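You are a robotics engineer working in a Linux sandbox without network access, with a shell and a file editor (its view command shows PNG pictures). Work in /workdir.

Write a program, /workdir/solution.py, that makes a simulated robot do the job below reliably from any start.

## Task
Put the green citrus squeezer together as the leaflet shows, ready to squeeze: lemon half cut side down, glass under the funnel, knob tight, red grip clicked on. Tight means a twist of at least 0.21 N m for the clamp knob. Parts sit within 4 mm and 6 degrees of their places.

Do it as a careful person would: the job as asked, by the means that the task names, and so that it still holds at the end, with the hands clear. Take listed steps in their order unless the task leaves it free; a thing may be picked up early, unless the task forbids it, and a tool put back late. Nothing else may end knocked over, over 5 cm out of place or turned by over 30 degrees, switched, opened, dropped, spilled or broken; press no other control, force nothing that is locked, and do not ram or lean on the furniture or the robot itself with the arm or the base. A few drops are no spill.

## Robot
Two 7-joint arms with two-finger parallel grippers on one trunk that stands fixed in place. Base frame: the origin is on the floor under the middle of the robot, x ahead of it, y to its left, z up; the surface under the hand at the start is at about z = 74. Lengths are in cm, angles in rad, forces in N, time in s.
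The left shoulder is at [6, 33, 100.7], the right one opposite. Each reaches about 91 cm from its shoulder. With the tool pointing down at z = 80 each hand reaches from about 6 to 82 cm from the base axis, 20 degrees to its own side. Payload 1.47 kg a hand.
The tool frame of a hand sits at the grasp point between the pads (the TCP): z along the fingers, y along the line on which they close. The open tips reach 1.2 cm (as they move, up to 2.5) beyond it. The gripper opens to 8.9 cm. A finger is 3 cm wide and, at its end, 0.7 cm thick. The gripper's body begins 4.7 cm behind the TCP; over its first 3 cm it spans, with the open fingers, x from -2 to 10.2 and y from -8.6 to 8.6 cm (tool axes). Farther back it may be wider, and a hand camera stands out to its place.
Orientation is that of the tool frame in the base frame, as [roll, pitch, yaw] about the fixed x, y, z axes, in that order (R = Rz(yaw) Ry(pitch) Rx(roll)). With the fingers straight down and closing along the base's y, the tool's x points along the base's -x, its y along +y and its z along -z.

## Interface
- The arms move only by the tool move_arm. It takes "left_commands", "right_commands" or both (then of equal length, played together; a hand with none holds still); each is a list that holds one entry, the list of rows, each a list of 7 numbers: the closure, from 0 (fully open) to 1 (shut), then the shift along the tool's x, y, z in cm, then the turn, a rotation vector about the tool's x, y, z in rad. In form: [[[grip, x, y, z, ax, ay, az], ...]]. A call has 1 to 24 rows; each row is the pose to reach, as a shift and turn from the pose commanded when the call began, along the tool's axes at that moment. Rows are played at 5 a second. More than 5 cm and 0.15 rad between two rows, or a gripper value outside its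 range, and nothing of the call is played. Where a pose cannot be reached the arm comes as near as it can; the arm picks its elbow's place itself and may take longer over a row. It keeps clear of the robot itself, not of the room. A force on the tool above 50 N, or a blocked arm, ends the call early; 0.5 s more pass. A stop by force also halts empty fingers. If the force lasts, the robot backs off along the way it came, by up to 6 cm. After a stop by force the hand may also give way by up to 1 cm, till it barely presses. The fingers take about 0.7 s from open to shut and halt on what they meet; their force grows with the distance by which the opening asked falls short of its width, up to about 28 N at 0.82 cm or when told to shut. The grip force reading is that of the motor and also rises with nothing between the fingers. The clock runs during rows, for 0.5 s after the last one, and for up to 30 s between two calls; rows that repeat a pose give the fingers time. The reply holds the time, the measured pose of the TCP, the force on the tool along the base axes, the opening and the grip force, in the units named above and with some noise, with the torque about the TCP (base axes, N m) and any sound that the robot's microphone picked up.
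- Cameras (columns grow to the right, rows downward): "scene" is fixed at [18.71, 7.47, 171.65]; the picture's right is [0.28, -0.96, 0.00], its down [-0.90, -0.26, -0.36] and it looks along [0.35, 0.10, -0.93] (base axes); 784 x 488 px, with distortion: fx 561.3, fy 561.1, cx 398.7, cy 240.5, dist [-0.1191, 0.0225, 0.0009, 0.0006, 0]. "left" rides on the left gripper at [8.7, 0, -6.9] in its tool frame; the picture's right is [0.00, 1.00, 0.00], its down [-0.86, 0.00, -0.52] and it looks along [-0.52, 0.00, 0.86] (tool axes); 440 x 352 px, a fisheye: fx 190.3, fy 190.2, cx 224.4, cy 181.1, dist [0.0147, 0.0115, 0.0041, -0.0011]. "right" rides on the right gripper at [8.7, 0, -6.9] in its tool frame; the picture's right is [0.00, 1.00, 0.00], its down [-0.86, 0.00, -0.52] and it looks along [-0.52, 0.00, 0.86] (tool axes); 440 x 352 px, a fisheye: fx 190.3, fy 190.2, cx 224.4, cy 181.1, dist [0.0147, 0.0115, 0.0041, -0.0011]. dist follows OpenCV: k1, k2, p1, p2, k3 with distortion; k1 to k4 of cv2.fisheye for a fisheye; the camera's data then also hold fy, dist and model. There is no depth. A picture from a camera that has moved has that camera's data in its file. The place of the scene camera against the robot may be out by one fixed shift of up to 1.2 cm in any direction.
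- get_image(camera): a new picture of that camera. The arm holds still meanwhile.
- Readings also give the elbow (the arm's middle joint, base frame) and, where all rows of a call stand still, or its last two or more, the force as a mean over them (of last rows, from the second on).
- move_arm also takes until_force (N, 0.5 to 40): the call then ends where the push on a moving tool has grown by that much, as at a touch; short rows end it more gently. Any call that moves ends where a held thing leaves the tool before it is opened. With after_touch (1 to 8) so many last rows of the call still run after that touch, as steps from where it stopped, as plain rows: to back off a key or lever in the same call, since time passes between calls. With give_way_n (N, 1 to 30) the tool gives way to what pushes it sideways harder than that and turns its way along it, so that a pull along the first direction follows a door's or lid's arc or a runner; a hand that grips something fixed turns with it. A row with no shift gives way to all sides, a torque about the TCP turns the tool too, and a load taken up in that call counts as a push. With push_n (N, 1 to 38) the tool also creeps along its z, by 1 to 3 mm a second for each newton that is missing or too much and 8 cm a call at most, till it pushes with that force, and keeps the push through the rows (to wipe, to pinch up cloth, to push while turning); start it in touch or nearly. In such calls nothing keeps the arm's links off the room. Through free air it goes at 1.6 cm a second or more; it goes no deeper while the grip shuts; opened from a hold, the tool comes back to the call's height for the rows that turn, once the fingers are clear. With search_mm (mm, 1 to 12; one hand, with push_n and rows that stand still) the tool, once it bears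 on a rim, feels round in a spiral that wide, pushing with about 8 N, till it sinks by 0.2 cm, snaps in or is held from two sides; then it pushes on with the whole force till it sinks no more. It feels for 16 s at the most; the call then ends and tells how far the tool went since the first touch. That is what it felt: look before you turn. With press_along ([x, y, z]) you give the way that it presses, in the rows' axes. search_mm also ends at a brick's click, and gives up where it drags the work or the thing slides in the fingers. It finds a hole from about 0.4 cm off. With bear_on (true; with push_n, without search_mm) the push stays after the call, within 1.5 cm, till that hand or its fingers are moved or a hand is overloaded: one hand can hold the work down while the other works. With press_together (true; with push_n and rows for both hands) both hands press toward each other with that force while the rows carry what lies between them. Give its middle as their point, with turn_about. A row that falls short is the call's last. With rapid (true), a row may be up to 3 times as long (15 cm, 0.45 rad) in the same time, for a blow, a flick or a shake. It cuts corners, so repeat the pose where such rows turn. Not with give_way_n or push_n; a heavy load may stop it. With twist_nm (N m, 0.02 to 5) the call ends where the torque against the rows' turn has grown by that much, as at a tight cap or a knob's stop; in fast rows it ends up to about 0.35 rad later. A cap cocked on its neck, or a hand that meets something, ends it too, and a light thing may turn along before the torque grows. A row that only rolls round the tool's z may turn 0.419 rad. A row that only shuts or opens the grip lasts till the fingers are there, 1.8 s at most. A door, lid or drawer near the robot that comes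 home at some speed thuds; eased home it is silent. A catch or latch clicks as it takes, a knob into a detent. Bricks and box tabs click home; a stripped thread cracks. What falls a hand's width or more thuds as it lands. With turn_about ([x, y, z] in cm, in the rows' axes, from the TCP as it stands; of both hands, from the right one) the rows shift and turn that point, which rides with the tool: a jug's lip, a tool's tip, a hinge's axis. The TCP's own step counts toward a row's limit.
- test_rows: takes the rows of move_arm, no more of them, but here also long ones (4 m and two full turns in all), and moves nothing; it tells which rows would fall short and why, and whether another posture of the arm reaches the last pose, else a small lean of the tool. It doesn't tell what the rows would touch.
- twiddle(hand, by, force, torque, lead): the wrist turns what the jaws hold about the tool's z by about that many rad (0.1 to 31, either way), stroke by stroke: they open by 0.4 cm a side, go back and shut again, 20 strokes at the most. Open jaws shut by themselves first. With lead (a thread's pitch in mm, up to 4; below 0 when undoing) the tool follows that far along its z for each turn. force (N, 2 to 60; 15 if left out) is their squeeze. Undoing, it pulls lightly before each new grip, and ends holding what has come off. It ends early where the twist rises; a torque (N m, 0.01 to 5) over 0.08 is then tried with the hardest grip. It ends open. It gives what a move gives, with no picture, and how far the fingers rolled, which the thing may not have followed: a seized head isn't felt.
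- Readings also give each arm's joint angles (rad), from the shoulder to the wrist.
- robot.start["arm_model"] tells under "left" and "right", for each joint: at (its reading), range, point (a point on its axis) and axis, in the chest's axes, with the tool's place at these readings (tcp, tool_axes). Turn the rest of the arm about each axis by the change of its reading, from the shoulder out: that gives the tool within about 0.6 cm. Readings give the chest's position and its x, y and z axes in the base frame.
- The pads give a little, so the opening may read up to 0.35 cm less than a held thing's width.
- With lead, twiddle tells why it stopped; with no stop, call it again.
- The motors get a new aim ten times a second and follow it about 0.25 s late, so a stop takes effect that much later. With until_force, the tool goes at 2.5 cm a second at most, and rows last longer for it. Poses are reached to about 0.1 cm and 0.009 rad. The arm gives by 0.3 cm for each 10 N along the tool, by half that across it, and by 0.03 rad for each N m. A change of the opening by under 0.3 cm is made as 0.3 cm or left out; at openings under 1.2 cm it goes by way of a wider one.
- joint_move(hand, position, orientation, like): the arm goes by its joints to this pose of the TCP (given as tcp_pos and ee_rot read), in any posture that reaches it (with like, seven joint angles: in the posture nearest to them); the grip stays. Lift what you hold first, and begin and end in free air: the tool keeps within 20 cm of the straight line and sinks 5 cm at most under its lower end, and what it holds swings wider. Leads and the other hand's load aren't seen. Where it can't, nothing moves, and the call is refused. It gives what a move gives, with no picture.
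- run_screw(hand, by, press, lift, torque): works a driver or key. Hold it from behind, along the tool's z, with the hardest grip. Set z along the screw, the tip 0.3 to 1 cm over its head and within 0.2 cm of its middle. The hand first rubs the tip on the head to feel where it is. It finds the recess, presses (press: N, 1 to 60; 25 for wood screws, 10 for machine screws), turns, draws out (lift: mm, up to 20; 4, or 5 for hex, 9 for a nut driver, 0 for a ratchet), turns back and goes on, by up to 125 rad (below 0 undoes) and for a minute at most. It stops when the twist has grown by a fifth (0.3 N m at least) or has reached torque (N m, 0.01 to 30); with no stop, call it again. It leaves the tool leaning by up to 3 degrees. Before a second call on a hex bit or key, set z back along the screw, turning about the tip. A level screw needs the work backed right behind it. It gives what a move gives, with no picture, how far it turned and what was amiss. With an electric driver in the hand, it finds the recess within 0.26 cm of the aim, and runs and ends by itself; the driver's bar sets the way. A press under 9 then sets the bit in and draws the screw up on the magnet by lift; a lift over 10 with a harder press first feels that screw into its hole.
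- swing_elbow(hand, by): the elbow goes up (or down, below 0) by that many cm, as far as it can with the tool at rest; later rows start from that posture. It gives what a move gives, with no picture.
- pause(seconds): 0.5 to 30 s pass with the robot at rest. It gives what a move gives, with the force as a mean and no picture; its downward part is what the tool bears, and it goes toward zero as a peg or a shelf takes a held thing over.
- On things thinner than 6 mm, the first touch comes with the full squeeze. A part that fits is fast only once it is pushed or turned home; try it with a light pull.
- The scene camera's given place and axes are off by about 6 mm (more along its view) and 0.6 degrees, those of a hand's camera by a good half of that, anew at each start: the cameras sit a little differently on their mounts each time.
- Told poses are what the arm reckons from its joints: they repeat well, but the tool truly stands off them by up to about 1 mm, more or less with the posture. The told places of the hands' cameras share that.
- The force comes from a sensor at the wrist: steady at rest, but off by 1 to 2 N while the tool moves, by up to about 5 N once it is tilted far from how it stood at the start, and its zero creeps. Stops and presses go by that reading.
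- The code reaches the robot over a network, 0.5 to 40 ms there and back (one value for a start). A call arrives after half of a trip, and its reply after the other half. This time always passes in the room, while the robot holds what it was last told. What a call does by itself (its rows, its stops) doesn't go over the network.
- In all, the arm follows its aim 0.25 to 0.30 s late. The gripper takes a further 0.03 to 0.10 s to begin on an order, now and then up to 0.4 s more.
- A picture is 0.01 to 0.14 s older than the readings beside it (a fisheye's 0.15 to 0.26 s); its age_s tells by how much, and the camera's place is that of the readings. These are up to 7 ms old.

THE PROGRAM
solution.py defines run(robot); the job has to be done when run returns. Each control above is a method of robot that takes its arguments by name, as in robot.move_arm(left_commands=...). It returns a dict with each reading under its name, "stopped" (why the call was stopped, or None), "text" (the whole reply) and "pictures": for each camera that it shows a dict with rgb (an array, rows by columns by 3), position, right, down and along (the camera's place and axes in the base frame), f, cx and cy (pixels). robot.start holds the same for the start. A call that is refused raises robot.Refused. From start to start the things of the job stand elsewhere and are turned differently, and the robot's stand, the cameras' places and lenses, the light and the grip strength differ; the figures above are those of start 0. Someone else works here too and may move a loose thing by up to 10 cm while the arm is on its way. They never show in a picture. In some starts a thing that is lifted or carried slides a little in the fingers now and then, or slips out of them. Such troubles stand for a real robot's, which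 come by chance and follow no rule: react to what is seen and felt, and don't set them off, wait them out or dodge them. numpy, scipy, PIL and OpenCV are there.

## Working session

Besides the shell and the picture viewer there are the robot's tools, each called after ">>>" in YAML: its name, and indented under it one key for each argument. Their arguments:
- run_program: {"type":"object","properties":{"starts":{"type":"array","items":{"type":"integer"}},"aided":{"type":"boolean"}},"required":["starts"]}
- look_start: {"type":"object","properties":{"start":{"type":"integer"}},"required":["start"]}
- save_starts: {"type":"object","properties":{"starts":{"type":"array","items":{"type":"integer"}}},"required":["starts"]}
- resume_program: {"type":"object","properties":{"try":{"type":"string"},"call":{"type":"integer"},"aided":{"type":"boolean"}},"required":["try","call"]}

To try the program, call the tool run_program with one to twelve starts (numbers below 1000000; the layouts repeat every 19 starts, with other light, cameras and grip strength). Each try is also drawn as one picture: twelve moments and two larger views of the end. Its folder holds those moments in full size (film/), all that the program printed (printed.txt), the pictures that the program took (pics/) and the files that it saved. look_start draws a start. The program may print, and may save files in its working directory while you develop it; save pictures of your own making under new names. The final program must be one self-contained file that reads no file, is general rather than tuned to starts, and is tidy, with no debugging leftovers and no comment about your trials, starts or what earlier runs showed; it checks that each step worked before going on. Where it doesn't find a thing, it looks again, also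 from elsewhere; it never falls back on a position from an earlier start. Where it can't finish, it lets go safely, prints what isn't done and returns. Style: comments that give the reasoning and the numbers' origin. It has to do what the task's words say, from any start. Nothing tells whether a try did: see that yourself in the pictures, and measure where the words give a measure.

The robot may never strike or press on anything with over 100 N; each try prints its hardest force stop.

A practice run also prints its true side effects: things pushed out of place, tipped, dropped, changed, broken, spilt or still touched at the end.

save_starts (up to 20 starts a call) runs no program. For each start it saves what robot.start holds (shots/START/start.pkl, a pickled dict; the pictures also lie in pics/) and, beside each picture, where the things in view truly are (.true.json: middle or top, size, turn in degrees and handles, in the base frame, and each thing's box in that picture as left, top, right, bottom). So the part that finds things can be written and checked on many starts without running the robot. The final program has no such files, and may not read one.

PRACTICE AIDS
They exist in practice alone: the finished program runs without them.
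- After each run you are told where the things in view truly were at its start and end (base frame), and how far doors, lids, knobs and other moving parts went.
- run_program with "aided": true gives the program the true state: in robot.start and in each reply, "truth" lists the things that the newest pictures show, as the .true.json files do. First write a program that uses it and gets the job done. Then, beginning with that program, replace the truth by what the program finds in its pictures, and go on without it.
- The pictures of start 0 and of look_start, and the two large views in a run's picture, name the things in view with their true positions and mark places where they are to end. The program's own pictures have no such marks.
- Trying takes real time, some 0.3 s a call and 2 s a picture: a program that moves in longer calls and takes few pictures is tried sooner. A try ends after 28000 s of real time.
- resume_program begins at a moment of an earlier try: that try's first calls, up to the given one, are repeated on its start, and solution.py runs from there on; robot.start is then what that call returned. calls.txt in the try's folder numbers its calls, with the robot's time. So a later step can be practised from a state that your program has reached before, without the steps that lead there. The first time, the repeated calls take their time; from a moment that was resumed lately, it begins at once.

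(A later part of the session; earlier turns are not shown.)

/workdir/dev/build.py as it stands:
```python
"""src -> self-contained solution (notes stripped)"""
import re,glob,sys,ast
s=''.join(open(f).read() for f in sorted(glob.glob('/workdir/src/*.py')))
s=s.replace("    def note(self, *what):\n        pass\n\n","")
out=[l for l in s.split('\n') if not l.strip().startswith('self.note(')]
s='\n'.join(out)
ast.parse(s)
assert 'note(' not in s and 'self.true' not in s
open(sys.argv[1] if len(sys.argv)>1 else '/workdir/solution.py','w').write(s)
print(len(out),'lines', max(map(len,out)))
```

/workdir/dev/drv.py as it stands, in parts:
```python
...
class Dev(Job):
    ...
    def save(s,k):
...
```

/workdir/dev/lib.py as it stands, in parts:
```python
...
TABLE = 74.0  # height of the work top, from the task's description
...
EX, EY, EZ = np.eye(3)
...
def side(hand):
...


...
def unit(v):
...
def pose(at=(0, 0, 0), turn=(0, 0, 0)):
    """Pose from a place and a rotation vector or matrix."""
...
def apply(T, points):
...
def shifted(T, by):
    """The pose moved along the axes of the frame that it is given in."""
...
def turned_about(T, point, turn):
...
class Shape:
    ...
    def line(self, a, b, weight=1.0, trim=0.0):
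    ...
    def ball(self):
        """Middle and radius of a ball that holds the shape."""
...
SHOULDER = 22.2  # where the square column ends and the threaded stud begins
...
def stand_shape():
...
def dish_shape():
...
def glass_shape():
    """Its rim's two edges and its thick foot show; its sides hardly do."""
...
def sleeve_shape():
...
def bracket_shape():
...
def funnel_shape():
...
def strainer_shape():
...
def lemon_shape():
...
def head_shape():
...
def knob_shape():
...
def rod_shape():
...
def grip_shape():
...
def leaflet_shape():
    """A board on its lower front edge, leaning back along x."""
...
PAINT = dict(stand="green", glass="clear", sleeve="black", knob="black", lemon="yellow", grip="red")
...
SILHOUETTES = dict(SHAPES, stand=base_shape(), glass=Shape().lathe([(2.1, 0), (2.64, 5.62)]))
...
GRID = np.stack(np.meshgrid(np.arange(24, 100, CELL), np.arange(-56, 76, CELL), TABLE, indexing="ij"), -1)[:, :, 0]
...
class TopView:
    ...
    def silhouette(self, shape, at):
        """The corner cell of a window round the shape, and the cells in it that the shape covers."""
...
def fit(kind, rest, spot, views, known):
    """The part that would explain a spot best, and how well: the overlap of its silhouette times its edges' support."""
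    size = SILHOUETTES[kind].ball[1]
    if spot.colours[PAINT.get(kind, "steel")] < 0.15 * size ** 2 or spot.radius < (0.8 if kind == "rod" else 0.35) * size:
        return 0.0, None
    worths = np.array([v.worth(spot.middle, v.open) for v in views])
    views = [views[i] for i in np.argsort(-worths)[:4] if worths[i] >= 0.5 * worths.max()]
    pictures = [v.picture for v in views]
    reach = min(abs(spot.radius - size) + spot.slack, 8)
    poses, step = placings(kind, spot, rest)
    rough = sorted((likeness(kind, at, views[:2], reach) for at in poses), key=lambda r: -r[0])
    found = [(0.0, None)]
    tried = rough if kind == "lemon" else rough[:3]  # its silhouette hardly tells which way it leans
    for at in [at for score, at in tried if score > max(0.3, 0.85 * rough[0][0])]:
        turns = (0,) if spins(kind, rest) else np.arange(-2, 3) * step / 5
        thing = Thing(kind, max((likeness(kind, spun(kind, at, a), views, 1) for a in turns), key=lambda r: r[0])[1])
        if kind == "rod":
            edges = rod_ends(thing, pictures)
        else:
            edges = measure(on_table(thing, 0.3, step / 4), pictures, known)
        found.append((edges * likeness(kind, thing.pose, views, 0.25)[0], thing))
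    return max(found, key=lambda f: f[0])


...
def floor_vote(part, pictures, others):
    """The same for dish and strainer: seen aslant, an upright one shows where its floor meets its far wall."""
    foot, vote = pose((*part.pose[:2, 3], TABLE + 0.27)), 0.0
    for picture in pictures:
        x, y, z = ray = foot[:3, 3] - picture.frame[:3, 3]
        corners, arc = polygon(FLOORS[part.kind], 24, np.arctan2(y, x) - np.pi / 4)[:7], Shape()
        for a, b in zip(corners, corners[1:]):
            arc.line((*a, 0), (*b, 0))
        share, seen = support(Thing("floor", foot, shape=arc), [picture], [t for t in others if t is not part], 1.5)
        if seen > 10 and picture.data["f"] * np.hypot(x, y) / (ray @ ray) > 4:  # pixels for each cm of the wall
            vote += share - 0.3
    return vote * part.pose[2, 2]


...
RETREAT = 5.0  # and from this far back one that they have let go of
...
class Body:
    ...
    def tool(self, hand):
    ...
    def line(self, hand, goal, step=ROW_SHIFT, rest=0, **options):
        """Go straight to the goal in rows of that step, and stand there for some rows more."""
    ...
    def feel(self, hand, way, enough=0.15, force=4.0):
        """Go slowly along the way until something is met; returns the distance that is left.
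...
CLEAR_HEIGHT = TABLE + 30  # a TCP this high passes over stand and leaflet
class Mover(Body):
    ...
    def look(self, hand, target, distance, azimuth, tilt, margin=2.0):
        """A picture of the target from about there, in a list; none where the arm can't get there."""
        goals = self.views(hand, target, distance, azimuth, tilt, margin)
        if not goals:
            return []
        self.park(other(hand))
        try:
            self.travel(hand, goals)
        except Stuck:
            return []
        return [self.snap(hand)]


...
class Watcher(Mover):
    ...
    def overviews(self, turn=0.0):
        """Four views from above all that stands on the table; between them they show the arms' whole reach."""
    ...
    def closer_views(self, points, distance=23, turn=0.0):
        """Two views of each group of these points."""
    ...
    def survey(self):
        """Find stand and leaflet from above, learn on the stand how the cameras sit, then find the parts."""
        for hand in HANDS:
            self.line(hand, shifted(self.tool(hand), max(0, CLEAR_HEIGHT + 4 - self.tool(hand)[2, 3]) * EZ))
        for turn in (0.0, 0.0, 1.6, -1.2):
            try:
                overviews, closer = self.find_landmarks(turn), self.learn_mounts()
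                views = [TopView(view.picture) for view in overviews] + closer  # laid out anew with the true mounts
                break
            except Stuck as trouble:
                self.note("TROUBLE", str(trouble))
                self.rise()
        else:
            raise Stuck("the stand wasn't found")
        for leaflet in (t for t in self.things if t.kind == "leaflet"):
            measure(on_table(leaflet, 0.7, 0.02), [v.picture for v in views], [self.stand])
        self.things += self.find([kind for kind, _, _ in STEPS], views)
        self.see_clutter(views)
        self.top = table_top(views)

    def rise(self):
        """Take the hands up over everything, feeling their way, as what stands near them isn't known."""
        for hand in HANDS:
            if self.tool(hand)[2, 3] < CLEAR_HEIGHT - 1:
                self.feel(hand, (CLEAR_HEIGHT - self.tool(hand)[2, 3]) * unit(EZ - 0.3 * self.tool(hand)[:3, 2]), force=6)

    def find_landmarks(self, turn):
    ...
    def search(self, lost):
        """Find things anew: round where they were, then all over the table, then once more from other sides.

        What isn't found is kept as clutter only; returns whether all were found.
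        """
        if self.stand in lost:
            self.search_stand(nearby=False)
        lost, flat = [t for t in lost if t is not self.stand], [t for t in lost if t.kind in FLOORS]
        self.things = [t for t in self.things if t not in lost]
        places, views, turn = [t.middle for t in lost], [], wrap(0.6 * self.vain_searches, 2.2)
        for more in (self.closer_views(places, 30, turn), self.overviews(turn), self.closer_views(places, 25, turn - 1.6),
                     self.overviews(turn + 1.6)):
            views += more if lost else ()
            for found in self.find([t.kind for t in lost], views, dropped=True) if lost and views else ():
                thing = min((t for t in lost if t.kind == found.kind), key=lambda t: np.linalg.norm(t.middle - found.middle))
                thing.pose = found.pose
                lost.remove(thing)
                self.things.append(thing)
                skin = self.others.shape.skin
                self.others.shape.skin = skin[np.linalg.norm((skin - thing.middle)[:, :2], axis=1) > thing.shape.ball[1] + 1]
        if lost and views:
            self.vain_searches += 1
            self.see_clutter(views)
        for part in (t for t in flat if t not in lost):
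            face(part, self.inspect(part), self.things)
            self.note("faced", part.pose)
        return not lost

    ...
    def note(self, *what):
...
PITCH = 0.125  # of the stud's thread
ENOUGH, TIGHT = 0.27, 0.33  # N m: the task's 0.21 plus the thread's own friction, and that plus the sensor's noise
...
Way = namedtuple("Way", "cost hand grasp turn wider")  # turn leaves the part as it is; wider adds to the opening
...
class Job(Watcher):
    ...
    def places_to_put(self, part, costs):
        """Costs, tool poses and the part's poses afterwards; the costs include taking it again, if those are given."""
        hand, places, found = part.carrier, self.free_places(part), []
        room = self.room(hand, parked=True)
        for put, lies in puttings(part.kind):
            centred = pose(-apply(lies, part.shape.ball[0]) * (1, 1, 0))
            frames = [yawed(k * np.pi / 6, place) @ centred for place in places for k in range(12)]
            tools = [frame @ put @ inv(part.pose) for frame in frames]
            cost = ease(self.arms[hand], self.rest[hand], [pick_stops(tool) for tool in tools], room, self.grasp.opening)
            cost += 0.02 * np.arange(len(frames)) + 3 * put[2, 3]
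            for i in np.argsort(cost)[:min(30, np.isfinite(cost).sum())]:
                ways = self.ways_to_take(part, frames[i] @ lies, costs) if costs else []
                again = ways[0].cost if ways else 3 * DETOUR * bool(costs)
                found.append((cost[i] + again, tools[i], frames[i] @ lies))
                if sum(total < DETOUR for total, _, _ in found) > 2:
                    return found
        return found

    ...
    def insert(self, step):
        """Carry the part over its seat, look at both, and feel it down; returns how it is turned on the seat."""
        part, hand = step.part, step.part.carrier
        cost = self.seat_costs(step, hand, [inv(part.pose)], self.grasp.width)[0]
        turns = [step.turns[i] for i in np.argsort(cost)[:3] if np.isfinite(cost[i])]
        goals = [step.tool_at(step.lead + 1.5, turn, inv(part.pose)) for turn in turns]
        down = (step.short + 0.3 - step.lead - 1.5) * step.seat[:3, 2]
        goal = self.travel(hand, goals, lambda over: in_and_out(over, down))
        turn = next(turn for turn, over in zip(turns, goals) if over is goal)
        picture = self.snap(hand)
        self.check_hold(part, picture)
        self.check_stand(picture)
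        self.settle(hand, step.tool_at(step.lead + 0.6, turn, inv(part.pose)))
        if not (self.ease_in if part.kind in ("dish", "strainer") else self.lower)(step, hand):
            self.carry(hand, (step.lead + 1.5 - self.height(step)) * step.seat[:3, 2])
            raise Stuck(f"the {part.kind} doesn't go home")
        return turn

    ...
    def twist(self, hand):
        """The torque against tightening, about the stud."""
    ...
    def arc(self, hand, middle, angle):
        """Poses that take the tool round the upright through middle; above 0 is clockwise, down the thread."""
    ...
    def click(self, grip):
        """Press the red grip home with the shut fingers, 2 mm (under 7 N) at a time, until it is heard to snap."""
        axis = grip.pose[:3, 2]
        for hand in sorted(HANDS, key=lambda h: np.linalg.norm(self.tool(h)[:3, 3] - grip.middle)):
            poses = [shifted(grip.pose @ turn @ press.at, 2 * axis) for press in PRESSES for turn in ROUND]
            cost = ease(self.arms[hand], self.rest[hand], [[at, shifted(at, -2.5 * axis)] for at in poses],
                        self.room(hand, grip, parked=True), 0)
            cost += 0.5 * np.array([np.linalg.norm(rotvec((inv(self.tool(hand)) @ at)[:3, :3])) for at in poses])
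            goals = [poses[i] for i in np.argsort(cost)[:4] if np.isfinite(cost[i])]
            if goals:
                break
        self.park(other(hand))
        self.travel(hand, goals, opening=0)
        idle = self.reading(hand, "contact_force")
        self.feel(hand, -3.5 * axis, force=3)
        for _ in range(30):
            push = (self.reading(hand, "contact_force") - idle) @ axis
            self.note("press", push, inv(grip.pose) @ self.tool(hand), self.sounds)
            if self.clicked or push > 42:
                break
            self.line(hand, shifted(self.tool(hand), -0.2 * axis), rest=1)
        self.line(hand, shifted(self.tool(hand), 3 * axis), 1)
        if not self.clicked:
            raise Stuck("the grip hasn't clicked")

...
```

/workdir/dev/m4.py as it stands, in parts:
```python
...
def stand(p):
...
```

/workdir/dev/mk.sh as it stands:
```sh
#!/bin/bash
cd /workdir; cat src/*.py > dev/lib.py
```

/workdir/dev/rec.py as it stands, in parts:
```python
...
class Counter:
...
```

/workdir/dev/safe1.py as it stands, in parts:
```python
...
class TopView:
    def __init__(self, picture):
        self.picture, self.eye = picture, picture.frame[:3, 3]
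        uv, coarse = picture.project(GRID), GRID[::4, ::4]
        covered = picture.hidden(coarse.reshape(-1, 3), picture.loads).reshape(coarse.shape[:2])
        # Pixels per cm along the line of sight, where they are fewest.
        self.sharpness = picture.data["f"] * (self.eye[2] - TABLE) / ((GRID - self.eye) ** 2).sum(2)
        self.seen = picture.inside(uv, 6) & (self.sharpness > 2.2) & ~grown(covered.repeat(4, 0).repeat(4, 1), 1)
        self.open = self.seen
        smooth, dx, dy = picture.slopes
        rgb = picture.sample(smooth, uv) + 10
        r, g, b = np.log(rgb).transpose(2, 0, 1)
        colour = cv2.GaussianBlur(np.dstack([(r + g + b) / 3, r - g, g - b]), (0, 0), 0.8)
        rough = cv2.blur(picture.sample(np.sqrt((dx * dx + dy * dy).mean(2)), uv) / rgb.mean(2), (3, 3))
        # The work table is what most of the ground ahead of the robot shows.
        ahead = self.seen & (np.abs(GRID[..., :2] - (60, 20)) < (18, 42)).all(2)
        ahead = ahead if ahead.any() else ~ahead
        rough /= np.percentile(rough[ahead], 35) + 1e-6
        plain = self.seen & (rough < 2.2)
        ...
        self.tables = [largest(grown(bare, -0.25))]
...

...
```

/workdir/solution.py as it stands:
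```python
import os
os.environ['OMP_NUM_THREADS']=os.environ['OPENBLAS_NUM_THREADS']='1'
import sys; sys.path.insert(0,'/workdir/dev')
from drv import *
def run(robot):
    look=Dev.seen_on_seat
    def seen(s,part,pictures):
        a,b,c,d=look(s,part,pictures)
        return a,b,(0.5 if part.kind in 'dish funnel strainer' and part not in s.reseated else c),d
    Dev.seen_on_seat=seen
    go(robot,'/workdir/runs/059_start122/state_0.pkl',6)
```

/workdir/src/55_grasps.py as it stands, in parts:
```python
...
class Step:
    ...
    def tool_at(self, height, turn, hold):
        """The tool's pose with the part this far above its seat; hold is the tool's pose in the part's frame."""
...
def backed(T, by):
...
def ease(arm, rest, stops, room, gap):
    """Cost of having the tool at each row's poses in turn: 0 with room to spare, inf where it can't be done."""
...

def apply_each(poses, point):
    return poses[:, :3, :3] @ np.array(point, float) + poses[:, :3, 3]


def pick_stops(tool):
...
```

```bash
cd /workdir; export OMP_NUM_THREADS=1 OPENBLAS_NUM_THREADS=1; python3 dev/build.py /tmp/s.py; cat > dev/lint.py <<'E'
import ast,sys,re,collections
src=open(sys.argv[1]).read(); T=ast.parse(src)
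for f in ast.walk(T):
    if isinstance(f,ast.FunctionDef):
        st={n.id for n in ast.walk(f) if isinstance(n,ast.Name) and isinstance(n.ctx,ast.Store)}|{h.name for h in ast.walk(f) if isinstance(h,ast.ExceptHandler) and h.name}|{a.arg for a in f.args.args}
        ld={n.id for n in ast.walk(f) if isinstance(n,ast.Name) and isinstance(n.ctx,ast.Load)}
        u=st-ld-{'_','self'}
        if u: print('unused in',f.name,u)
words=collections.Counter(re.findall(r'\w+',src))
for n in ast.walk(T):
    if isinstance(n,(ast.FunctionDef,ast.ClassDef)) and words[n.name]<2: print('never used',n.name)
for n in T.body:
    if isinstance(n,ast.Assign):
        for x in ast.walk(n.targets[0]):
            if isinstance(x,ast.Name) and words[x.id]<2: print('const',x.id)
ld={n.attr for n in ast.walk(T) if isinstance(n,ast.Attribute) and isinstance(n.ctx,ast.Load)}
print('attrs',{n.attr for n in ast.walk(T) if isinstance(n,ast.Attribute) and isinstance(n.ctx,ast.Store)}-ld)
for i,l in enumerate(src.split('\n')):
    if len(l)>120: print(i+1,l)
for m in re.finditer(r'(\n+)# -{20}',src):
    if len(m.group(1))!=3: print('blank lines before',src[m.end():m.end()+70].split('\n')[0][-20:])
E
python3 dev/lint.py /tmp/s.py
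```

```text
2567 lines 125
unused in floor_vote {'z'}
unused in survey {'trouble'}
attrs set()
383 SHAPES = dict(leaflet=leaflet_shape(), stand=stand_shape(), dish=dish_shape(), glass=glass_shape(), sleeve=sleeve_shape(),
471     """Tool axes with the fingers down, leaning by tilt toward the azimuth; at tilt > 0 the camera is on the low side."""
616         """Pixels now, and their change along the normals with a small move of the thing (about pivot) and the camera."""
833         self.sharpness = np.float32(picture.data["f"] * (self.eye[2] - TABLE) / ((GRID - self.eye) ** 2).sum(2)).clip(0, 9)
877                 (i, j), mask = self.silhouette(thing.shape if thing.kind != "glass" else SILHOUETTES["glass"], thing.pose)
887         """For each shift within reach (cells): the right colour inside the silhouette, its area, that colour round it."""
944     return [shifted(at, (spot.middle - apply(at, SILHOUETTES[kind].ball[0])) * (1, 1, 0)) for at in poses], period / count
964     if spot.colours[PAINT.get(kind, "steel")] < 0.15 * size ** 2 or spot.radius < (0.8 if kind == "rod" else 0.35) * size:
1012         fits[kind] = [max((fit(kind, rest, spot, views, known) for rest in ways), key=lambda f: f[0]) for spot in places]
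1254     """Ways to turn from a to b, as (angle, function of 0..1): about the upright or the tool's axis, either way round."""
1275     middle = [pose([np.interp(f * far[-1], far, line[:, k]) for k in range(3)], turned(f)) for f in np.arange(n + 1) / n]
1437     leaning = [turned_about(usual, sign * radius * EX, sign * np.radians(lean) * EY) for lean in leans for sign in (1, -1)]
1477         return [inserted, backed(inserted, RETREAT)] + [self.tool_at(f * (self.lead + 1.5), turn, hold) for f in (0.5, 1)]
1838                 self.feel(hand, (CLEAR_HEIGHT - self.tool(hand)[2, 3]) * unit(EZ - 0.3 * self.tool(hand)[:3, 2]), force=6)
1920         for more in (self.closer_views(places, 30, turn), self.overviews(turn), self.closer_views(places, 25, turn - 1.6),
1924                 thing = min((t for t in lost if t.kind == found.kind), key=lambda t: np.linalg.norm(t.middle - found.middle))
1929                 self.others.shape.skin = skin[np.linalg.norm((skin - thing.middle)[:, :2], axis=1) > thing.shape.ball[1] + 1]
2055                     ways += [Way(total[i], hand, grasp, *turns[i]) for i in np.argsort(total)[:2] if np.isfinite(total[i])]
2138         """Step in on the lemon by the jaws' least step, each worth 7 N: it is soft, and a full grip may shoot it out."""
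2217             cost = ease(self.arms[hand], self.rest[hand], [pick_stops(tool) for tool in tools], room, self.grasp.opening)
2228         """Put the carried part on the table: where it is easiest to take for its seat, if the costs of that are given."""
2335             rows = [shifted(at, -0.1 * light * EZ) for at in self.arc(hand, middle, 0.08 if self.wary else room - turned)]
2377             knob.pose[2, 3] = max(knob.pose[2, 3] - PITCH * angle / (2 * np.pi), self.stand.pose[2, 3] + SHOULDER - 0.05)
2379             self.tight = tight and twist - self.twist(hand) > ENOUGH - 0.03 and knob.pose[2, 3] < TABLE + SHOULDER + 0.35
blank lines before ----------- the arms
blank lines before ------------- grasps
```

```bash
cd /workdir; export OMP_NUM_THREADS=1 OPENBLAS_NUM_THREADS=1; cp -r src /tmp/src_before; sed -n 383,386p /tmp/s.py; python3 - <<'E'
import glob,re
R=[
('''SHAPES = dict(leaflet=leaflet_shape(), stand=stand_shape(), dish=dish_shape(), glass=glass_shape(), sleeve=sleeve_shape(),
              bracket=bracket_shape(), funnel=funnel_shape(), strainer=strainer_shape(), lemon=lemon_shape(),
              head=head_shape(), knob=knob_shape(), rod=rod_shape(), grip=grip_shape())''',
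'''SHAPES = dict(leaflet=leaflet_shape(), stand=stand_shape(), dish=dish_shape(), glass=glass_shape(),
              sleeve=sleeve_shape(), bracket=bracket_shape(), funnel=funnel_shape(), strainer=strainer_shape(),
              lemon=lemon_shape(), head=head_shape(), knob=knob_shape(), rod=rod_shape(), grip=grip_shape())'''),
('leaning by tilt toward the azimuth; at tilt > 0 the camera is on the low side.','leaning by tilt toward the azimuth; above 0 the camera is on the low side.'),
('Pixels now, and their change along the normals with a small move of the thing (about pivot) and the camera.','Pixels now, and their change along the normals with small moves of thing (about pivot) and camera.'),
('''        self.sharpness = np.float32(picture.data["f"] * (self.eye[2] - TABLE) / ((GRID - self.eye) ** 2).sum(2)).clip(0, 9)
''','''        sharpness = picture.data["f"] * (self.eye[2] - TABLE) / ((GRID - self.eye) ** 2).sum(2)
        self.sharpness = np.float32(sharpness).clip(0, 9)
'''),
('''                (i, j), mask = self.silhouette(thing.shape if thing.kind != "glass" else SILHOUETTES["glass"], thing.pose)
''','''                shape = SILHOUETTES["glass"] if thing.kind == "glass" else thing.shape
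                (i, j), mask = self.silhouette(shape, thing.pose)
'''),
('For each shift within reach (cells): the right colour inside the silhouette, its area, that colour round it.','For each shift within reach (cells): the right colour in the silhouette, its area, that colour round it.'),
('''    return [shifted(at, (spot.middle - apply(at, SILHOUETTES[kind].ball[0])) * (1, 1, 0)) for at in poses], period / count
''','''    middle = SILHOUETTES[kind].ball[0]
    return [shifted(at, (spot.middle - apply(at, middle)) * (1, 1, 0)) for at in poses], period / count
'''),
('''    size = SILHOUETTES[kind].ball[1]
    if spot.colours[PAINT.get(kind, "steel")] < 0.15 * size ** 2 or spot.radius < (0.8 if kind == "rod" else 0.35) * size:
''','''    size, painted = SILHOUETTES[kind].ball[1], spot.colours[PAINT.get(kind, "steel")]
    if painted < 0.15 * size ** 2 or spot.radius < (0.8 if kind == "rod" else 0.35) * size:
'''),
('''        fits[kind] = [max((fit(kind, rest, spot, views, known) for rest in ways), key=lambda f: f[0]) for spot in places]
''','''        fits[kind] = [max((fit(kind, rest, spot, views, known) for rest in ways), key=lambda f: f[0])
                      for spot in places]
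'''),
("Ways to turn from a to b, as (angle, function of 0..1): about the upright or the tool's axis, either way round.","Ways to turn from a to b, as (angle, function of 0..1): either way round the upright or the tool's axis."),
('''    middle = [pose([np.interp(f * far[-1], far, line[:, k]) for k in range(3)], turned(f)) for f in np.arange(n + 1) / n]
''','''    middle = [pose([np.interp(f * far[-1], far, column) for column in line.T], turned(f)) for f in np.arange(n + 1) / n]
'''),
('''    leaning = [turned_about(usual, sign * radius * EX, sign * np.radians(lean) * EY) for lean in leans for sign in (1, -1)]
''','''    leaning = [turned_about(usual, sign * radius * EX, sign * np.radians(lean) * EY)
               for lean, sign in product(leans, (1, -1))]
'''),
('''        return [inserted, backed(inserted, RETREAT)] + [self.tool_at(f * (self.lead + 1.5), turn, hold) for f in (0.5, 1)]
''','''        above = [self.tool_at(f * (self.lead + 1.5), turn, hold) for f in (0.5, 1)]
        return [inserted, backed(inserted, RETREAT)] + above
'''),
('''            if self.tool(hand)[2, 3] < CLEAR_HEIGHT - 1:
                self.feel(hand, (CLEAR_HEIGHT - self.tool(hand)[2, 3]) * unit(EZ - 0.3 * self.tool(hand)[:3, 2]), force=6)
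''','''            tool = self.tool(hand)
            if tool[2, 3] < CLEAR_HEIGHT - 1:
                self.feel(hand, (CLEAR_HEIGHT - tool[2, 3]) * unit(EZ - 0.3 * tool[:3, 2]), force=6)
'''),
('''        for more in (self.closer_views(places, 30, turn), self.overviews(turn), self.closer_views(places, 25, turn - 1.6),
                     self.overviews(turn + 1.6)):
''','''        for more in (self.closer_views(places, 30, turn), self.overviews(turn),
                     self.closer_views(places, 25, turn - 1.6), self.overviews(turn + 1.6)):
'''),
('''                thing = min((t for t in lost if t.kind == found.kind), key=lambda t: np.linalg.norm(t.middle - found.middle))
''','''                alike = [t for t in lost if t.kind == found.kind]
                thing = min(alike, key=lambda t: np.linalg.norm(t.middle - found.middle))
'''),
('''                skin = self.others.shape.skin
                self.others.shape.skin = skin[np.linalg.norm((skin - thing.middle)[:, :2], axis=1) > thing.shape.ball[1] + 1]
''','''                heaps = self.others.shape
                apart = np.linalg.norm((heaps.skin - thing.middle)[:, :2], axis=1)
                heaps.skin = heaps.skin[apart > thing.shape.ball[1] + 1]
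'''),
('''                    ways += [Way(total[i], hand, grasp, *turns[i]) for i in np.argsort(total)[:2] if np.isfinite(total[i])]
''','''                    ways += [Way(total[i], hand, grasp, *turns[i]) for i in cheapest(total, 2)]
'''),
("Step in on the lemon by the jaws' least step, each worth 7 N: it is soft, and a full grip may shoot it out.","Close on the lemon by the jaws' least step, each worth 7 N: it is soft, and a full grip may shoot it out."),
('''            cost = ease(self.arms[hand], self.rest[hand], [pick_stops(tool) for tool in tools], room, self.grasp.opening)
''','''            cost = ease(self.arms[hand], self.rest[hand], list(map(pick_stops, tools)), room, self.grasp.opening)
'''),
('''            for i in np.argsort(cost)[:min(30, np.isfinite(cost).sum())]:
''','''            for i in cheapest(cost, 30):
'''),
('''[step.turns[i] for i in np.argsort(cost)[:3] if np.isfinite(cost[i])]''','''[step.turns[i] for i in cheapest(cost, 3)]'''),
('''[poses[i] for i in np.argsort(cost)[:4] if np.isfinite(cost[i])]''','''[poses[i] for i in cheapest(cost, 4)]'''),
('''def apply_each(poses, point):''','''def cheapest(costs, count):
    """The indices of so many of the lowest costs, without those of what can't be done."""
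    return [i for i in np.argsort(costs)[:count] if np.isfinite(costs[i])]


def apply_each(poses, point):'''),
("Put the carried part on the table: where it is easiest to take for its seat, if the costs of that are given.","Put the carried part on the table: where it is easiest to take for its seat, if those costs are given."),
('''            rows = [shifted(at, -0.1 * light * EZ) for at in self.arc(hand, middle, 0.08 if self.wary else room - turned)]
''','''            angle = 0.08 if self.wary else room - turned
            rows = [shifted(at, -0.1 * light * EZ) for at in self.arc(hand, middle, angle)]
'''),
('''            knob.pose[2, 3] = max(knob.pose[2, 3] - PITCH * angle / (2 * np.pi), self.stand.pose[2, 3] + SHOULDER - 0.05)
''','''            lowest = self.stand.pose[2, 3] + SHOULDER - 0.05
            knob.pose[2, 3] = max(knob.pose[2, 3] - PITCH * angle / (2 * np.pi), lowest)
'''),
('''            self.tight = tight and twist - self.twist(hand) > ENOUGH - 0.03 and knob.pose[2, 3] < TABLE + SHOULDER + 0.35
''','''            down = knob.pose[2, 3] < TABLE + SHOULDER + 0.35
            self.tight = tight and down and twist - self.twist(hand) > ENOUGH - 0.03
'''),
('''            except Stuck as trouble:
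                self.note("TROUBLE", str(trouble))
''','''            except Stuck:
                self.note("TROUBLE", "survey")
'''),
('x, y, z = ray = foot','x, y, _ = ray = foot'),
]
F={f:open(f).read() for f in sorted(glob.glob('src/*.py'))}
for a,b in R:
    hit=[f for f in F if a in F[f]]
    assert len(hit)==1 and F[hit[0]].count(a)==1,(a,hit)
    F[hit[0]]=F[hit[0]].replace(a,b)
F['src/40_vision.py']=re.sub(r'\btrials\b','moves',F['src/40_vision.py'])
for i,f in enumerate(F):
    s=F[f].strip('\n')+'\n'
    open(f,'w').write(s if i==0 else '\n\n'+s)
E
dev/mk.sh; python3 dev/build.py && python3 dev/lint.py solution.py && python3 -c "import solution"; grep -n "moves" src/40_vision.py; sed -n '/def ease_in/,/return False/p;/def torque/,/^$/p' solution.py
```

```text
SHAPES = dict(leaflet=leaflet_shape(), stand=stand_shape(), dish=dish_shape(), glass=glass_shape(), sleeve=sleeve_shape(),
              bracket=bracket_shape(), funnel=funnel_shape(), strainer=strainer_shape(), lemon=lemon_shape(),
              head=head_shape(), knob=knob_shape(), rod=rod_shape(), grip=grip_shape())

2584 lines 120
attrs set()
93:    """The visible outline of one thing in one picture, and how it moves with the thing and the camera."""
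109:        """Pixels now, and their change along the normals with small moves of thing (about pivot) and camera."""
169:        moves = (seeds[:, None] + draws[:700 // len(seeds)] * sigma * spread).reshape(-1, 6)
170:        score = np.zeros(len(moves))
175:            index = np.clip(np.rint((moves @ rate.T - steps[0]) * 2).astype(int), 0, len(steps) - 1)
177:        score *= 1 - 0.004 * (((moves + unknown.x) / unknown.sigma) ** 2).sum(1)
178:        seeds = moves[np.argsort(-score)[:7]]
    def torque(self, hand, about):
        """The torque on the tool about a point, in N m."""
        lever = (self.tool(hand)[:3, 3] - about) / 100
        return self.reading(hand, "moment") + np.cross(lever, self.reading(hand, "contact_force"))

    def ease_in(self, step, hand):
        """Dish and strainer have 1 to 2 mm of play, and swing between the pads when one side bears on the seat's rim.

        So they go down by about 1 mm at a time, and where they bear, the torque tells which way to shift them.
        """
        self.stand_still(hand)
        foot, axis = step.seat[:3, 3] + step.lead * EZ, step.seat[:3, 2]
        idle, unloaded = self.torque(hand, foot), self.reading(hand, "contact_force")[2]
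        way = (step.lead - self.height(step)) * axis
        for _ in range(24):
            self.line(hand, shifted(self.tool(hand), way), rest=2)
            bears = self.reading(hand, "contact_force")[2] - unloaded > 1.0
            if self.height(step) < (0.25 if bears else 0.05):
                return True
            way = 0.05 * axis - 0.1 * unit(np.cross(EZ, self.torque(hand, foot) - idle)) if bears else -0.13 * axis
        return False
```

>>> run_program:
  starts: [130,131,132,133,134,135]
  aided: false

```text
start 130: the program ran to its end; ended at 1271 s after 565 calls; force stops 0; side effects: none; picture: runs/068_start130/film.png
truly, at the start (base frame, cm): squeezer stand middle [57.8, 6.3, 85.8], turned -82.0 degrees; drip dish middle [71.6, 19.6, 74.7], turned 94.0 degrees; juice glass middle [51.0, 37.6, 76.8], turned 6.0 degrees; spacer sleeve middle [48.6, 23.3, 76.4], turned 159.0 degrees; spacer sleeve middle [42.6, 6.7, 76.4], turned 17.0 degrees; funnel bracket middle [51.1, 48.3, 74.9], turned 87.0 degrees; juice funnel middle [73.3, 3.7, 76.2], turned -53.0 degrees; round strainer middle [51.8, -12.5, 74.8], turned -112.0 degrees; small lemon half middle [39.9, -4.6, 75.7], turned -30.0 degrees; squeezer head middle [48.0, -25.1, 78.1], turned -129.0 degrees; lever rod middle [67.1, -16.0, 74.7], turned 87.0 degrees; clamp knob middle [59.8, -21.1, 75.0], turned 119.0 degrees; lever grip middle [60.0, -12.2, 75.2], turned -154.0 degrees
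truly, at the end (base frame, cm): squeezer stand middle [58.1, 6.4, 85.8], turned -86.0 degrees; drip dish middle [56.6, 6.3, 76.1], turned 8.0 degrees; juice glass middle [56.7, 6.2, 78.5], turned -140.0 degrees; funnel bracket middle [58.4, 6.4, 84.5], turned -86.0 degrees; juice funnel middle [56.6, 6.2, 84.4], turned -33.0 degrees; round strainer middle [56.6, 6.1, 86.7], turned 42.0 degrees; small lemon half middle [56.7, 6.1, 87.8], turned -85.0 degrees; squeezer head middle [59.0, 5.9, 94.3], turned -86.0 degrees; lever rod middle [60.6, 3.5, 101.0], turned 92.0 degrees; clamp knob middle [62.8, 6.7, 97.2], turned 107.0 degrees; lever grip middle [62.9, 3.7, 106.8], turned -90.0 degrees; crank knob middle [46.2, 55.5, 75.6], turned -90.0 degrees; mill paddle middle [45.2, 66.0, 78.7], turned -90.0 degrees; crown nut middle [55.2, 55.5, 74.8], turned -90.0 degrees; thumb nut middle [55.2, 62.0, 74.6], turned -90.0 degrees; thumb nut middle [55.2, 67.5, 74.6], turned -90.0 degrees
The squeezer is ready.

start 131: the program ran to its end; ended at 1224 s after 583 calls; force stops 0; side effects: none; picture: runs/068_start131/film.png
truly, at the start (base frame, cm): squeezer stand middle [54.9, 0.3, 85.8], turned -91.0 degrees; drip dish middle [45.2, 17.7, 74.7], turned -160.0 degrees; juice glass middle [44.5, 35.8, 76.8], turned -108.0 degrees; spacer sleeve middle [44.3, -10.3, 76.4], turned 16.0 degrees; spacer sleeve middle [35.4, 2.4, 76.4], turned -128.0 degrees; funnel bracket middle [64.7, 29.8, 74.9], turned 16.0 degrees; juice funnel middle [63.3, 13.7, 76.2], turned 37.0 degrees; round strainer middle [35.6, -32.2, 74.8], turned 101.0 degrees; small lemon half middle [64.6, -11.4, 75.7], turned 93.0 degrees; squeezer head middle [46.2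, -25.1, 78.1], turned -163.0 degrees; lever rod middle [71.3, -28.1, 74.7], turned 104.0 degrees; clamp knob middle [52.2, -13.3, 75.0], turned -111.0 degrees; lever grip middle [58.4, -17.7, 75.2], turned 31.0 degrees; crank knob middle [41.2, 45.5, 75.6], turned -90.0 degrees; crown nut middle [50.2, 45.5, 74.8], turned -90.0 degrees; thumb nut middle [50.2, 52.0, 74.6], turned -90.0 degrees
truly, at the end (base frame, cm): squeezer stand middle [54.9, 0.3, 85.8], turned -91.0 degrees; drip dish middle [53.5, 0.2, 76.1], turned -26.0 degrees; juice glass middle [53.5, 0.3, 78.5], turned 55.0 degrees; spacer sleeve middle [59.6, 0.2, 87.8], turned 21.0 degrees; funnel bracket middle [55.2, 0.3, 84.5], turned -91.0 degrees; juice funnel middle [53.5, 0.2, 84.4], turned 155.0 degrees; round strainer middle [53.5, 0.3, 86.7], turned -140.0 degrees; small lemon half middle [53.5, 0.3, 87.8], turned 155.0 degrees; squeezer head middle [55.7, -0.3, 94.3], turned -91.0 degrees; lever rod middle [57.2, -2.8, 101.0], turned 92.0 degrees; clamp knob middle [59.6, 0.2, 97.2], turned 158.0 degrees; lever grip middle [59.5, -2.9, 106.8], turned -105.0 degrees; mill paddle middle [40.2, 56.0, 78.7], turned -90.0 degrees; crank knob middle [41.2, 45.5, 75.6], turned -90.0 degrees; thumb nut middle [50.2, 52.0, 74.6], turned -90.0 degrees; crown nut middle [50.2, 45.5, 74.8], turned -90.0 degrees
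The squeezer is ready.

start 132: the program ran to its end; ended at 1427 s after 741 calls; force stops 0; side effects: none; picture: runs/068_start132/film.png
truly, at the start (base frame, cm): squeezer stand middle [63.2, 5.0, 85.8], turned -90.0 degrees; drip dish middle [49.5, 9.6, 74.7], turned 90.0 degrees; juice glass middle [72.0, 38.4, 76.8], turned 93.0 degrees; spacer sleeve middle [68.4, 19.0, 76.4], turned 2.0 degrees; spacer sleeve middle [51.2, -1.3, 76.4], turned 166.0 degrees; funnel bracket middle [77.5, 23.9, 74.9], turned -87.0 degrees; juice funnel middle [51.4, 42.5, 76.2], turned 174.0 degrees; round strainer middle [77.9, 2.7, 74.8], turned -79.0 degrees; small lemon half middle [54.9, -23.9, 75.7], turned 173.0 degrees; squeezer head middle [54.3, -12.6, 78.1], turned 59.0 degrees; lever rod middle [81.4, -18.0, 74.7], turned 85.0 degrees; clamp knob middle [67.9, -7.8, 75.0], turned 104.0 degrees; lever grip middle [45.1, -0.7, 75.2], turned -14.0 degrees; crank knob middle [51.2, 50.5, 75.6], turned -90.0 degrees
truly, at the end (base frame, cm): squeezer stand middle [63.3, 5.1, 85.8], turned -89.0 degrees; drip dish middle [61.8, 5.2, 76.1], turned 91.0 degrees; juice glass middle [61.8, 5.2, 78.5], turned 19.0 degrees; spacer sleeve middle [68.0, 5.2, 87.8], turned 93.0 degrees; spacer sleeve middle [68.1, 5.2, 81.2], turned -178.0 degrees; funnel bracket middle [63.6, 5.1, 84.5], turned -89.0 degrees; juice funnel middle [61.9, 5.1, 84.4], turned 25.0 degrees; round strainer middle [62.0, 5.1, 86.7], turned -78.0 degrees; small lemon half middle [61.8, 5.2, 87.8], turned -82.0 degrees; squeezer head middle [64.1, 4.6, 94.3], turned -89.0 degrees; lever rod middle [65.6, 2.2, 101.0], turned 15.0 degrees; clamp knob middle [68.0,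 5.2, 97.2], turned 52.0 degrees; lever grip middle [67.9, 2.3, 106.8], turned -108.0 degrees; crank knob middle [51.2, 50.5, 75.6], turned -90.0 degrees; mill paddle middle [50.2, 61.0, 78.7], turned -90.0 degrees; crown nut middle [60.2, 50.5, 74.8], turned -90.0 degrees
The squeezer is ready.

start 133: the program ran to its end; ended at 2840 s after 810 calls; force stops 0; side effects: none; picture: runs/068_start133/film.png
truly, at the start (base frame, cm): squeezer stand middle [57.6, 10.0, 85.8], turned -87.0 degrees; drip dish middle [40.8, 22.4, 74.7], turned 119.0 degrees; juice glass middle [38.8, 44.5, 76.8], turned 64.0 degrees; spacer sleeve middle [66.4, 32.8, 76.4], turned 38.0 degrees; spacer sleeve middle [49.8, 21.1, 76.4], turned -106.0 degrees; funnel bracket middle [52.4, 47.2, 74.9], turned 87.0 degrees; juice funnel middle [57.9, 34.1, 76.2], turned -44.0 degrees; round strainer middle [36.4, -17.1, 74.8], turned 117.0 degrees; small lemon half middle [45.3, -11.2, 75.7], turned 104.0 degrees; squeezer head middle [53.2, -2.5, 78.1], turned -95.0 degrees; lever rod middle [60.6, -15.5, 74.7], turned 69.0 degrees; clamp knob middle [40.6, 2.9, 75.0], turned 63.0 degrees; lever grip middle [66.3, -5.0, 75.2], turned 137.0 degrees; crank knob middle [41.2, 60.5, 75.6], turned -90.0 degrees; crown nut middle [50.2, 60.5, 74.8], turned -90.0 degrees; citrus squeezer leaflet middle [85.2, 17.1, 87.3], turned -90.0 degrees
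truly, at the end (base frame, cm): squeezer stand middle [57.6, 10.0, 85.8], turned -87.0 degrees; drip dish middle [56.1, 10.0, 76.1], turned 121.0 degrees; juice glass middle [56.1, 10.0, 78.5], turned 21.0 degrees; spacer sleeve middle [62.2, 10.2, 87.9], turned -36.0 degrees; spacer sleeve middle [62.3, 10.2, 81.2], turned -43.0 degrees; funnel bracket middle [57.9, 10.0, 84.4], turned -87.0 degrees; juice funnel middle [56.1, 9.9, 84.2], turned -34.0 degrees; round strainer middle [56.0, 9.9, 86.6], turned -91.0 degrees; small lemon half middle [56.1, 10.1, 87.7], turned 15.0 degrees; squeezer head middle [46.2, -4.4, 77.1], turned 173.0 degrees; lever rod middle [60.6, -15.5, 74.7], turned 69.0 degrees; clamp knob middle [40.6, 2.9, 75.0], turned 63.0 degrees; lever grip middle [66.3, -5.0, 75.2], turned 137.0 degrees; crank knob middle [41.2, 60.5, 75.6], turned -90.0 degrees; crown nut middle [50.2, 60.5, 74.8], turned -90.0 degrees; mill paddle middle [40.2, 71.0, 78.7], turned -90.0 degrees
Stopped: the head is nowhere to be seen.
Not done: head not fitted, knob not fitted, rod not fitted, grip not fitted, knob not tight, grip not clicked on

start 134: the program ran to its end; ended at 1074 s after 529 calls; force stops 0; side effects: none; picture: runs/068_start134/film.png
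truly, at the start (base frame, cm): squeezer stand middle [58.6, 4.5, 85.8], turned -97.0 degrees; drip dish middle [44.9, 1.8, 74.7], turned 105.0 degrees; juice glass middle [49.8, 27.3, 76.8], turned -48.0 degrees; spacer sleeve middle [47.7, 38.9, 76.4], turned 107.0 degrees; spacer sleeve middle [74.4, 15.4, 76.4], turned 47.0 degrees; funnel bracket middle [62.2, 37.4, 74.9], turned -151.0 degrees; juice funnel middle [65.2, 21.9, 76.2], turned 64.0 degrees; round strainer middle [78.0, 0.6, 74.8], turned -25.0 degrees; small lemon half middle [47.2, -17.1, 75.7], turned 7.0 degrees; squeezer head middle [58.3, -15.1, 78.1], turned -4.0 degrees; lever rod middle [83.1, -21.3, 74.7], turned 113.0 degrees; clamp knob middle [43.0, -29.4, 75.0], turned -56.0 degrees; lever grip middle [52.1, -26.9, 75.2], turned -85.0 degrees
truly, at the end (base frame, cm): squeezer stand middle [58.7, 4.5, 85.8], turned -97.0 degrees; drip dish middle [57.2, 4.6, 76.1], turned 112.0 degrees; juice glass middle [57.2, 4.6, 78.5], turned -26.0 degrees; spacer sleeve middle [63.3, 3.9, 87.8], turned -23.0 degrees; spacer sleeve middle [63.4, 3.9, 81.2], turned 24.0 degrees; funnel bracket middle [59.0, 4.4, 84.5], turned -97.0 degrees; juice funnel middle [57.2, 4.7, 84.4], turned 12.0 degrees; round strainer middle [57.2, 4.7, 86.7], turned -63.0 degrees; small lemon half middle [57.3, 4.8, 87.8], turned 44.0 degrees; squeezer head middle [59.4, 3.8, 94.3], turned -98.0 degrees; lever rod middle [60.5, 1.2, 101.0], turned -1.0 degrees; clamp knob middle [63.3, 3.9, 97.2], turned 10.0 degrees; lever grip middle [62.7, 0.9, 106.8], turned -100.0 degrees; crank knob middle [51.2, 50.5, 75.6], turned -90.0 degrees; mill paddle middle [50.2, 61.0, 78.7], turned -90.0 degrees; crown nut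 middle [60.2, 50.5, 74.8], turned -90.0 degrees
The squeezer is ready.

start 135: the program ran to its end; ended at 1171 s after 546 calls; force stops 0; side effects: none; picture: runs/068_start135/film.png
truly, at the start (base frame, cm): squeezer stand middle [48.0, 16.0, 85.8], turned 173.0 degrees; drip dish middle [42.3, 33.6, 74.7], turned 82.0 degrees; juice glass middle [57.2, 32.5, 76.8], turned 146.0 degrees; spacer sleeve middle [56.8, -3.9, 76.4], turned 37.0 degrees; spacer sleeve middle [59.2, 15.4, 76.4], turned -3.0 degrees; funnel bracket middle [55.8, 46.1, 74.9], turned -172.0 degrees; juice funnel middle [67.2, 35.0, 76.2], turned -119.0 degrees; round strainer middle [37.2, -1.5, 74.8], turned -174.0 degrees; small lemon half middle [51.1, -14.3, 75.7], turned 2.0 degrees; squeezer head middle [68.2, 16.9, 78.1], turned -22.0 degrees; lever rod middle [66.5, -8.9, 74.7], turned 123.0 degrees; clamp knob middle [34.3, -11.1, 75.0], turned -89.0 degrees; lever grip middle [61.5, 4.2, 75.2], turned -146.0 degrees; crank knob middle [41.2, 60.5, 75.6], turned -90.0 degrees; crown nut middle [50.2, 60.5, 74.8], turned -90.0 degrees
truly, at the end (base frame, cm): squeezer stand middle [48.0, 15.9, 85.8], turned 172.0 degrees; drip dish middle [48.2, 17.5, 76.1], turned -61.0 degrees; juice glass middle [48.3, 17.4, 78.5], turned -162.0 degrees; spacer sleeve middle [47.4, 11.3, 87.8], turned 59.0 degrees; spacer sleeve middle [47.4, 11.2, 81.2], turned -10.0 degrees; funnel bracket middle [48.0, 15.6, 84.5], turned 172.0 degrees; juice funnel middle [48.2, 17.4, 84.4], turned -143.0 degrees; round strainer middle [48.3, 17.3, 86.7], turned 123.0 degrees; small lemon half middle [48.2, 17.4, 87.8], turned 56.0 degrees; squeezer head middle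 [47.3, 15.2, 94.3], turned 172.0 degrees; lever rod middle [44.7, 14.1, 101.0], turned 127.0 degrees; clamp knob middle [47.4, 11.3, 97.2], turned 18.0 degrees; lever grip middle [44.4, 11.8, 106.8], turned -52.0 degrees; crank knob middle [41.2, 60.5, 75.6], turned -90.0 degrees; crown nut middle [50.2, 60.5, 74.8], turned -90.0 degrees; mill paddle middle [40.2, 71.0, 78.7], turned -90.0 degrees
The squeezer is ready.
```

```bash
cd /workdir; cp solution.py dev/safe3.py; ls runs/068_start133/pics | grep png | sed 's/.png//' | tr '\n' ' ' | cut -c600-1500; echo; grep -n get_image runs/068_start133/calls.txt | wc -l; sed -n '300,345p' runs/068_start133/calls.txt | awk '{printf "%s:%s:%s ", $1,$2,$4}'
```

```text
t 292_left 295_left 301_left 305_left 308_left 313_right 320_right 322_right 325_right 339_right 344_right 348_right 355_left 364_right 366_right 373_left 383_right 385_right 387_right 393_right 395_right 397_right 403_right 406_right 408_right 414_right 416_right 418_right 421_right 423_right 428_left 430_left 433_right 435_right 439_left 441_left 446_right 448_right 450_right 452_right 454_right 456_right 459_right 462_right 466_left 469_left 473_left 477_right 480_right 483_right 485_right 490_left 492_left 498_right 500_right 504_right 515_right 517_right 522_right 528_right 532_right 536_right 541_left 548_left 550_left 552_left 560_left 562_left 564_left 567_left 569_left 572_right 574_right 579_left 581_left 585_right 587_right 589_right 591_right 594_right 596_right 603_left 606_left 609_left 611_left 614_left 616_left 621_right 623_right 628_left 630_left 636_right 638_right 643_

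230
300:703.4:move_arm 301:708.8:move_arm 302:713.8:move_arm 303:713.8:get_image 304:719.4:move_arm 305:724.8:move_arm 306:725.6:move_arm 307:725.6:get_image 308:732.6:move_arm 309:737.2:move_arm 310:742.7:move_arm 311:748.1:move_arm 312:749.1:move_arm 313:749.1:get_image 314:750.0:move_arm 315:754.3:move_arm 316:755.6:move_arm 317:757.2:move_arm 318:762.7:move_arm 319:768.1:move_arm 320:773.6:move_arm 321:778.0:move_arm 322:778.1:get_image 323:781.5:move_arm 324:781.5:get_image 325:789.9:move_arm 326:791.8:move_arm 327:797.3:move_arm 328:802.7:move_arm 329:803.9:move_arm 330:803.9:get_image 331:804.9:move_arm 332:809.7:move_arm 333:811.0:move_arm 334:812.6:move_arm 335:818.1:move_arm 336:823.5:move_arm 337:829.0:move_arm 338:833.4:move_arm 339:833.4:get_image 340:836.6:move_arm 341:836.7:get_image 342:843.0:move_arm 343:843.0:get_image 344:843.9:move_arm 345:848.5:move_arm 
```

```bash
cd /workdir; python3 - <<'E'
from PIL import Image, ImageDraw
fs=['373_left','383_right','385_right','387_right','393_right','395_right','397_right','403_right']
import glob
print([f[-14:] for f in sorted(glob.glob('runs/068_start133/pics/3[4-9]*.png'))])
W=Image.new('RGB',(440*4,352*2))
for i,f in enumerate(fs):
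    im=Image.open(f'runs/068_start133/pics/{f}.png').convert('RGB'); ImageDraw.Draw(im).text((4,4),f,fill='yellow')
    W.paste(im,(440*(i%4),352*(i//4)))
W.save('v/h133.png')
E
```

```text
['/344_right.png', '/348_right.png', 's/355_left.png', '/364_right.png', '/366_right.png', 's/373_left.png', '/383_right.png', '/385_right.png', '/387_right.png', '/393_right.png', '/395_right.png', '/397_right.png']
```

View /workdir/v/h133.png

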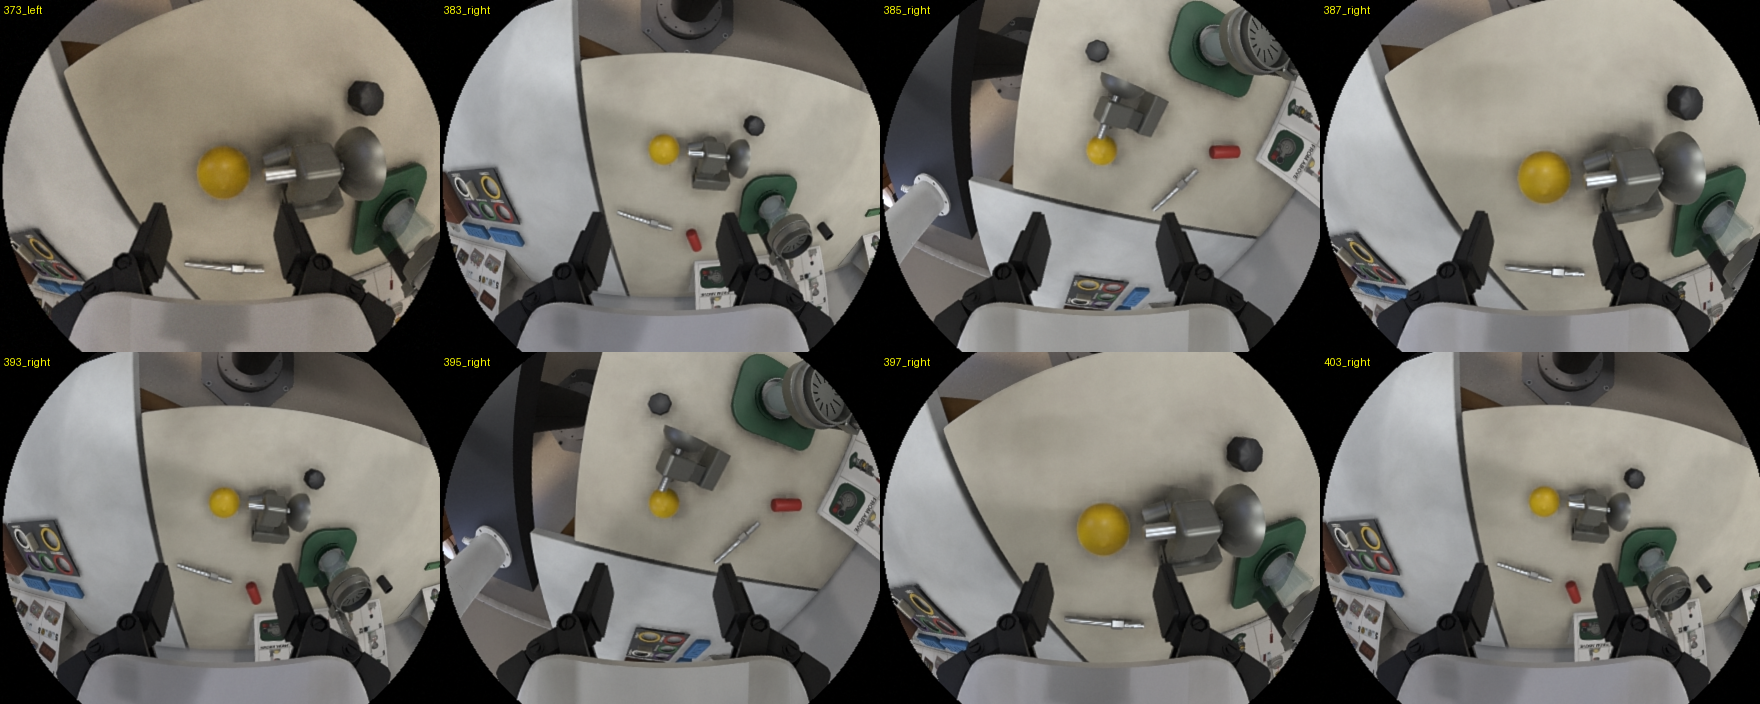

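```bash
cd /workdir; python3 - <<'E'
from PIL import Image, ImageDraw
fs=['305_left','308_left','313_right','320_right','322_right','325_right','339_right','344_right','348_right','355_left','364_right','366_right']
W=Image.new('RGB',(440*4,352*3))
for i,f in enumerate(fs):
    im=Image.open(f'runs/068_start133/pics/{f}.png').convert('RGB'); ImageDraw.Draw(im).text((4,4),f,fill='yellow')
    W.paste(im,(440*(i%4),352*(i//4)))
W.resize((1500,900)).save('v/h133.png')
E
ls runs/068_start133/film
```

```text
00_0s.png
01_55s.png
02_156s.png
03_254s.png
04_422s.png
05_669s.png
06_928s.png
07_1231s.png
08_1521s.png
09_1913s.png
10_2398s.png
11_2840s.png
```

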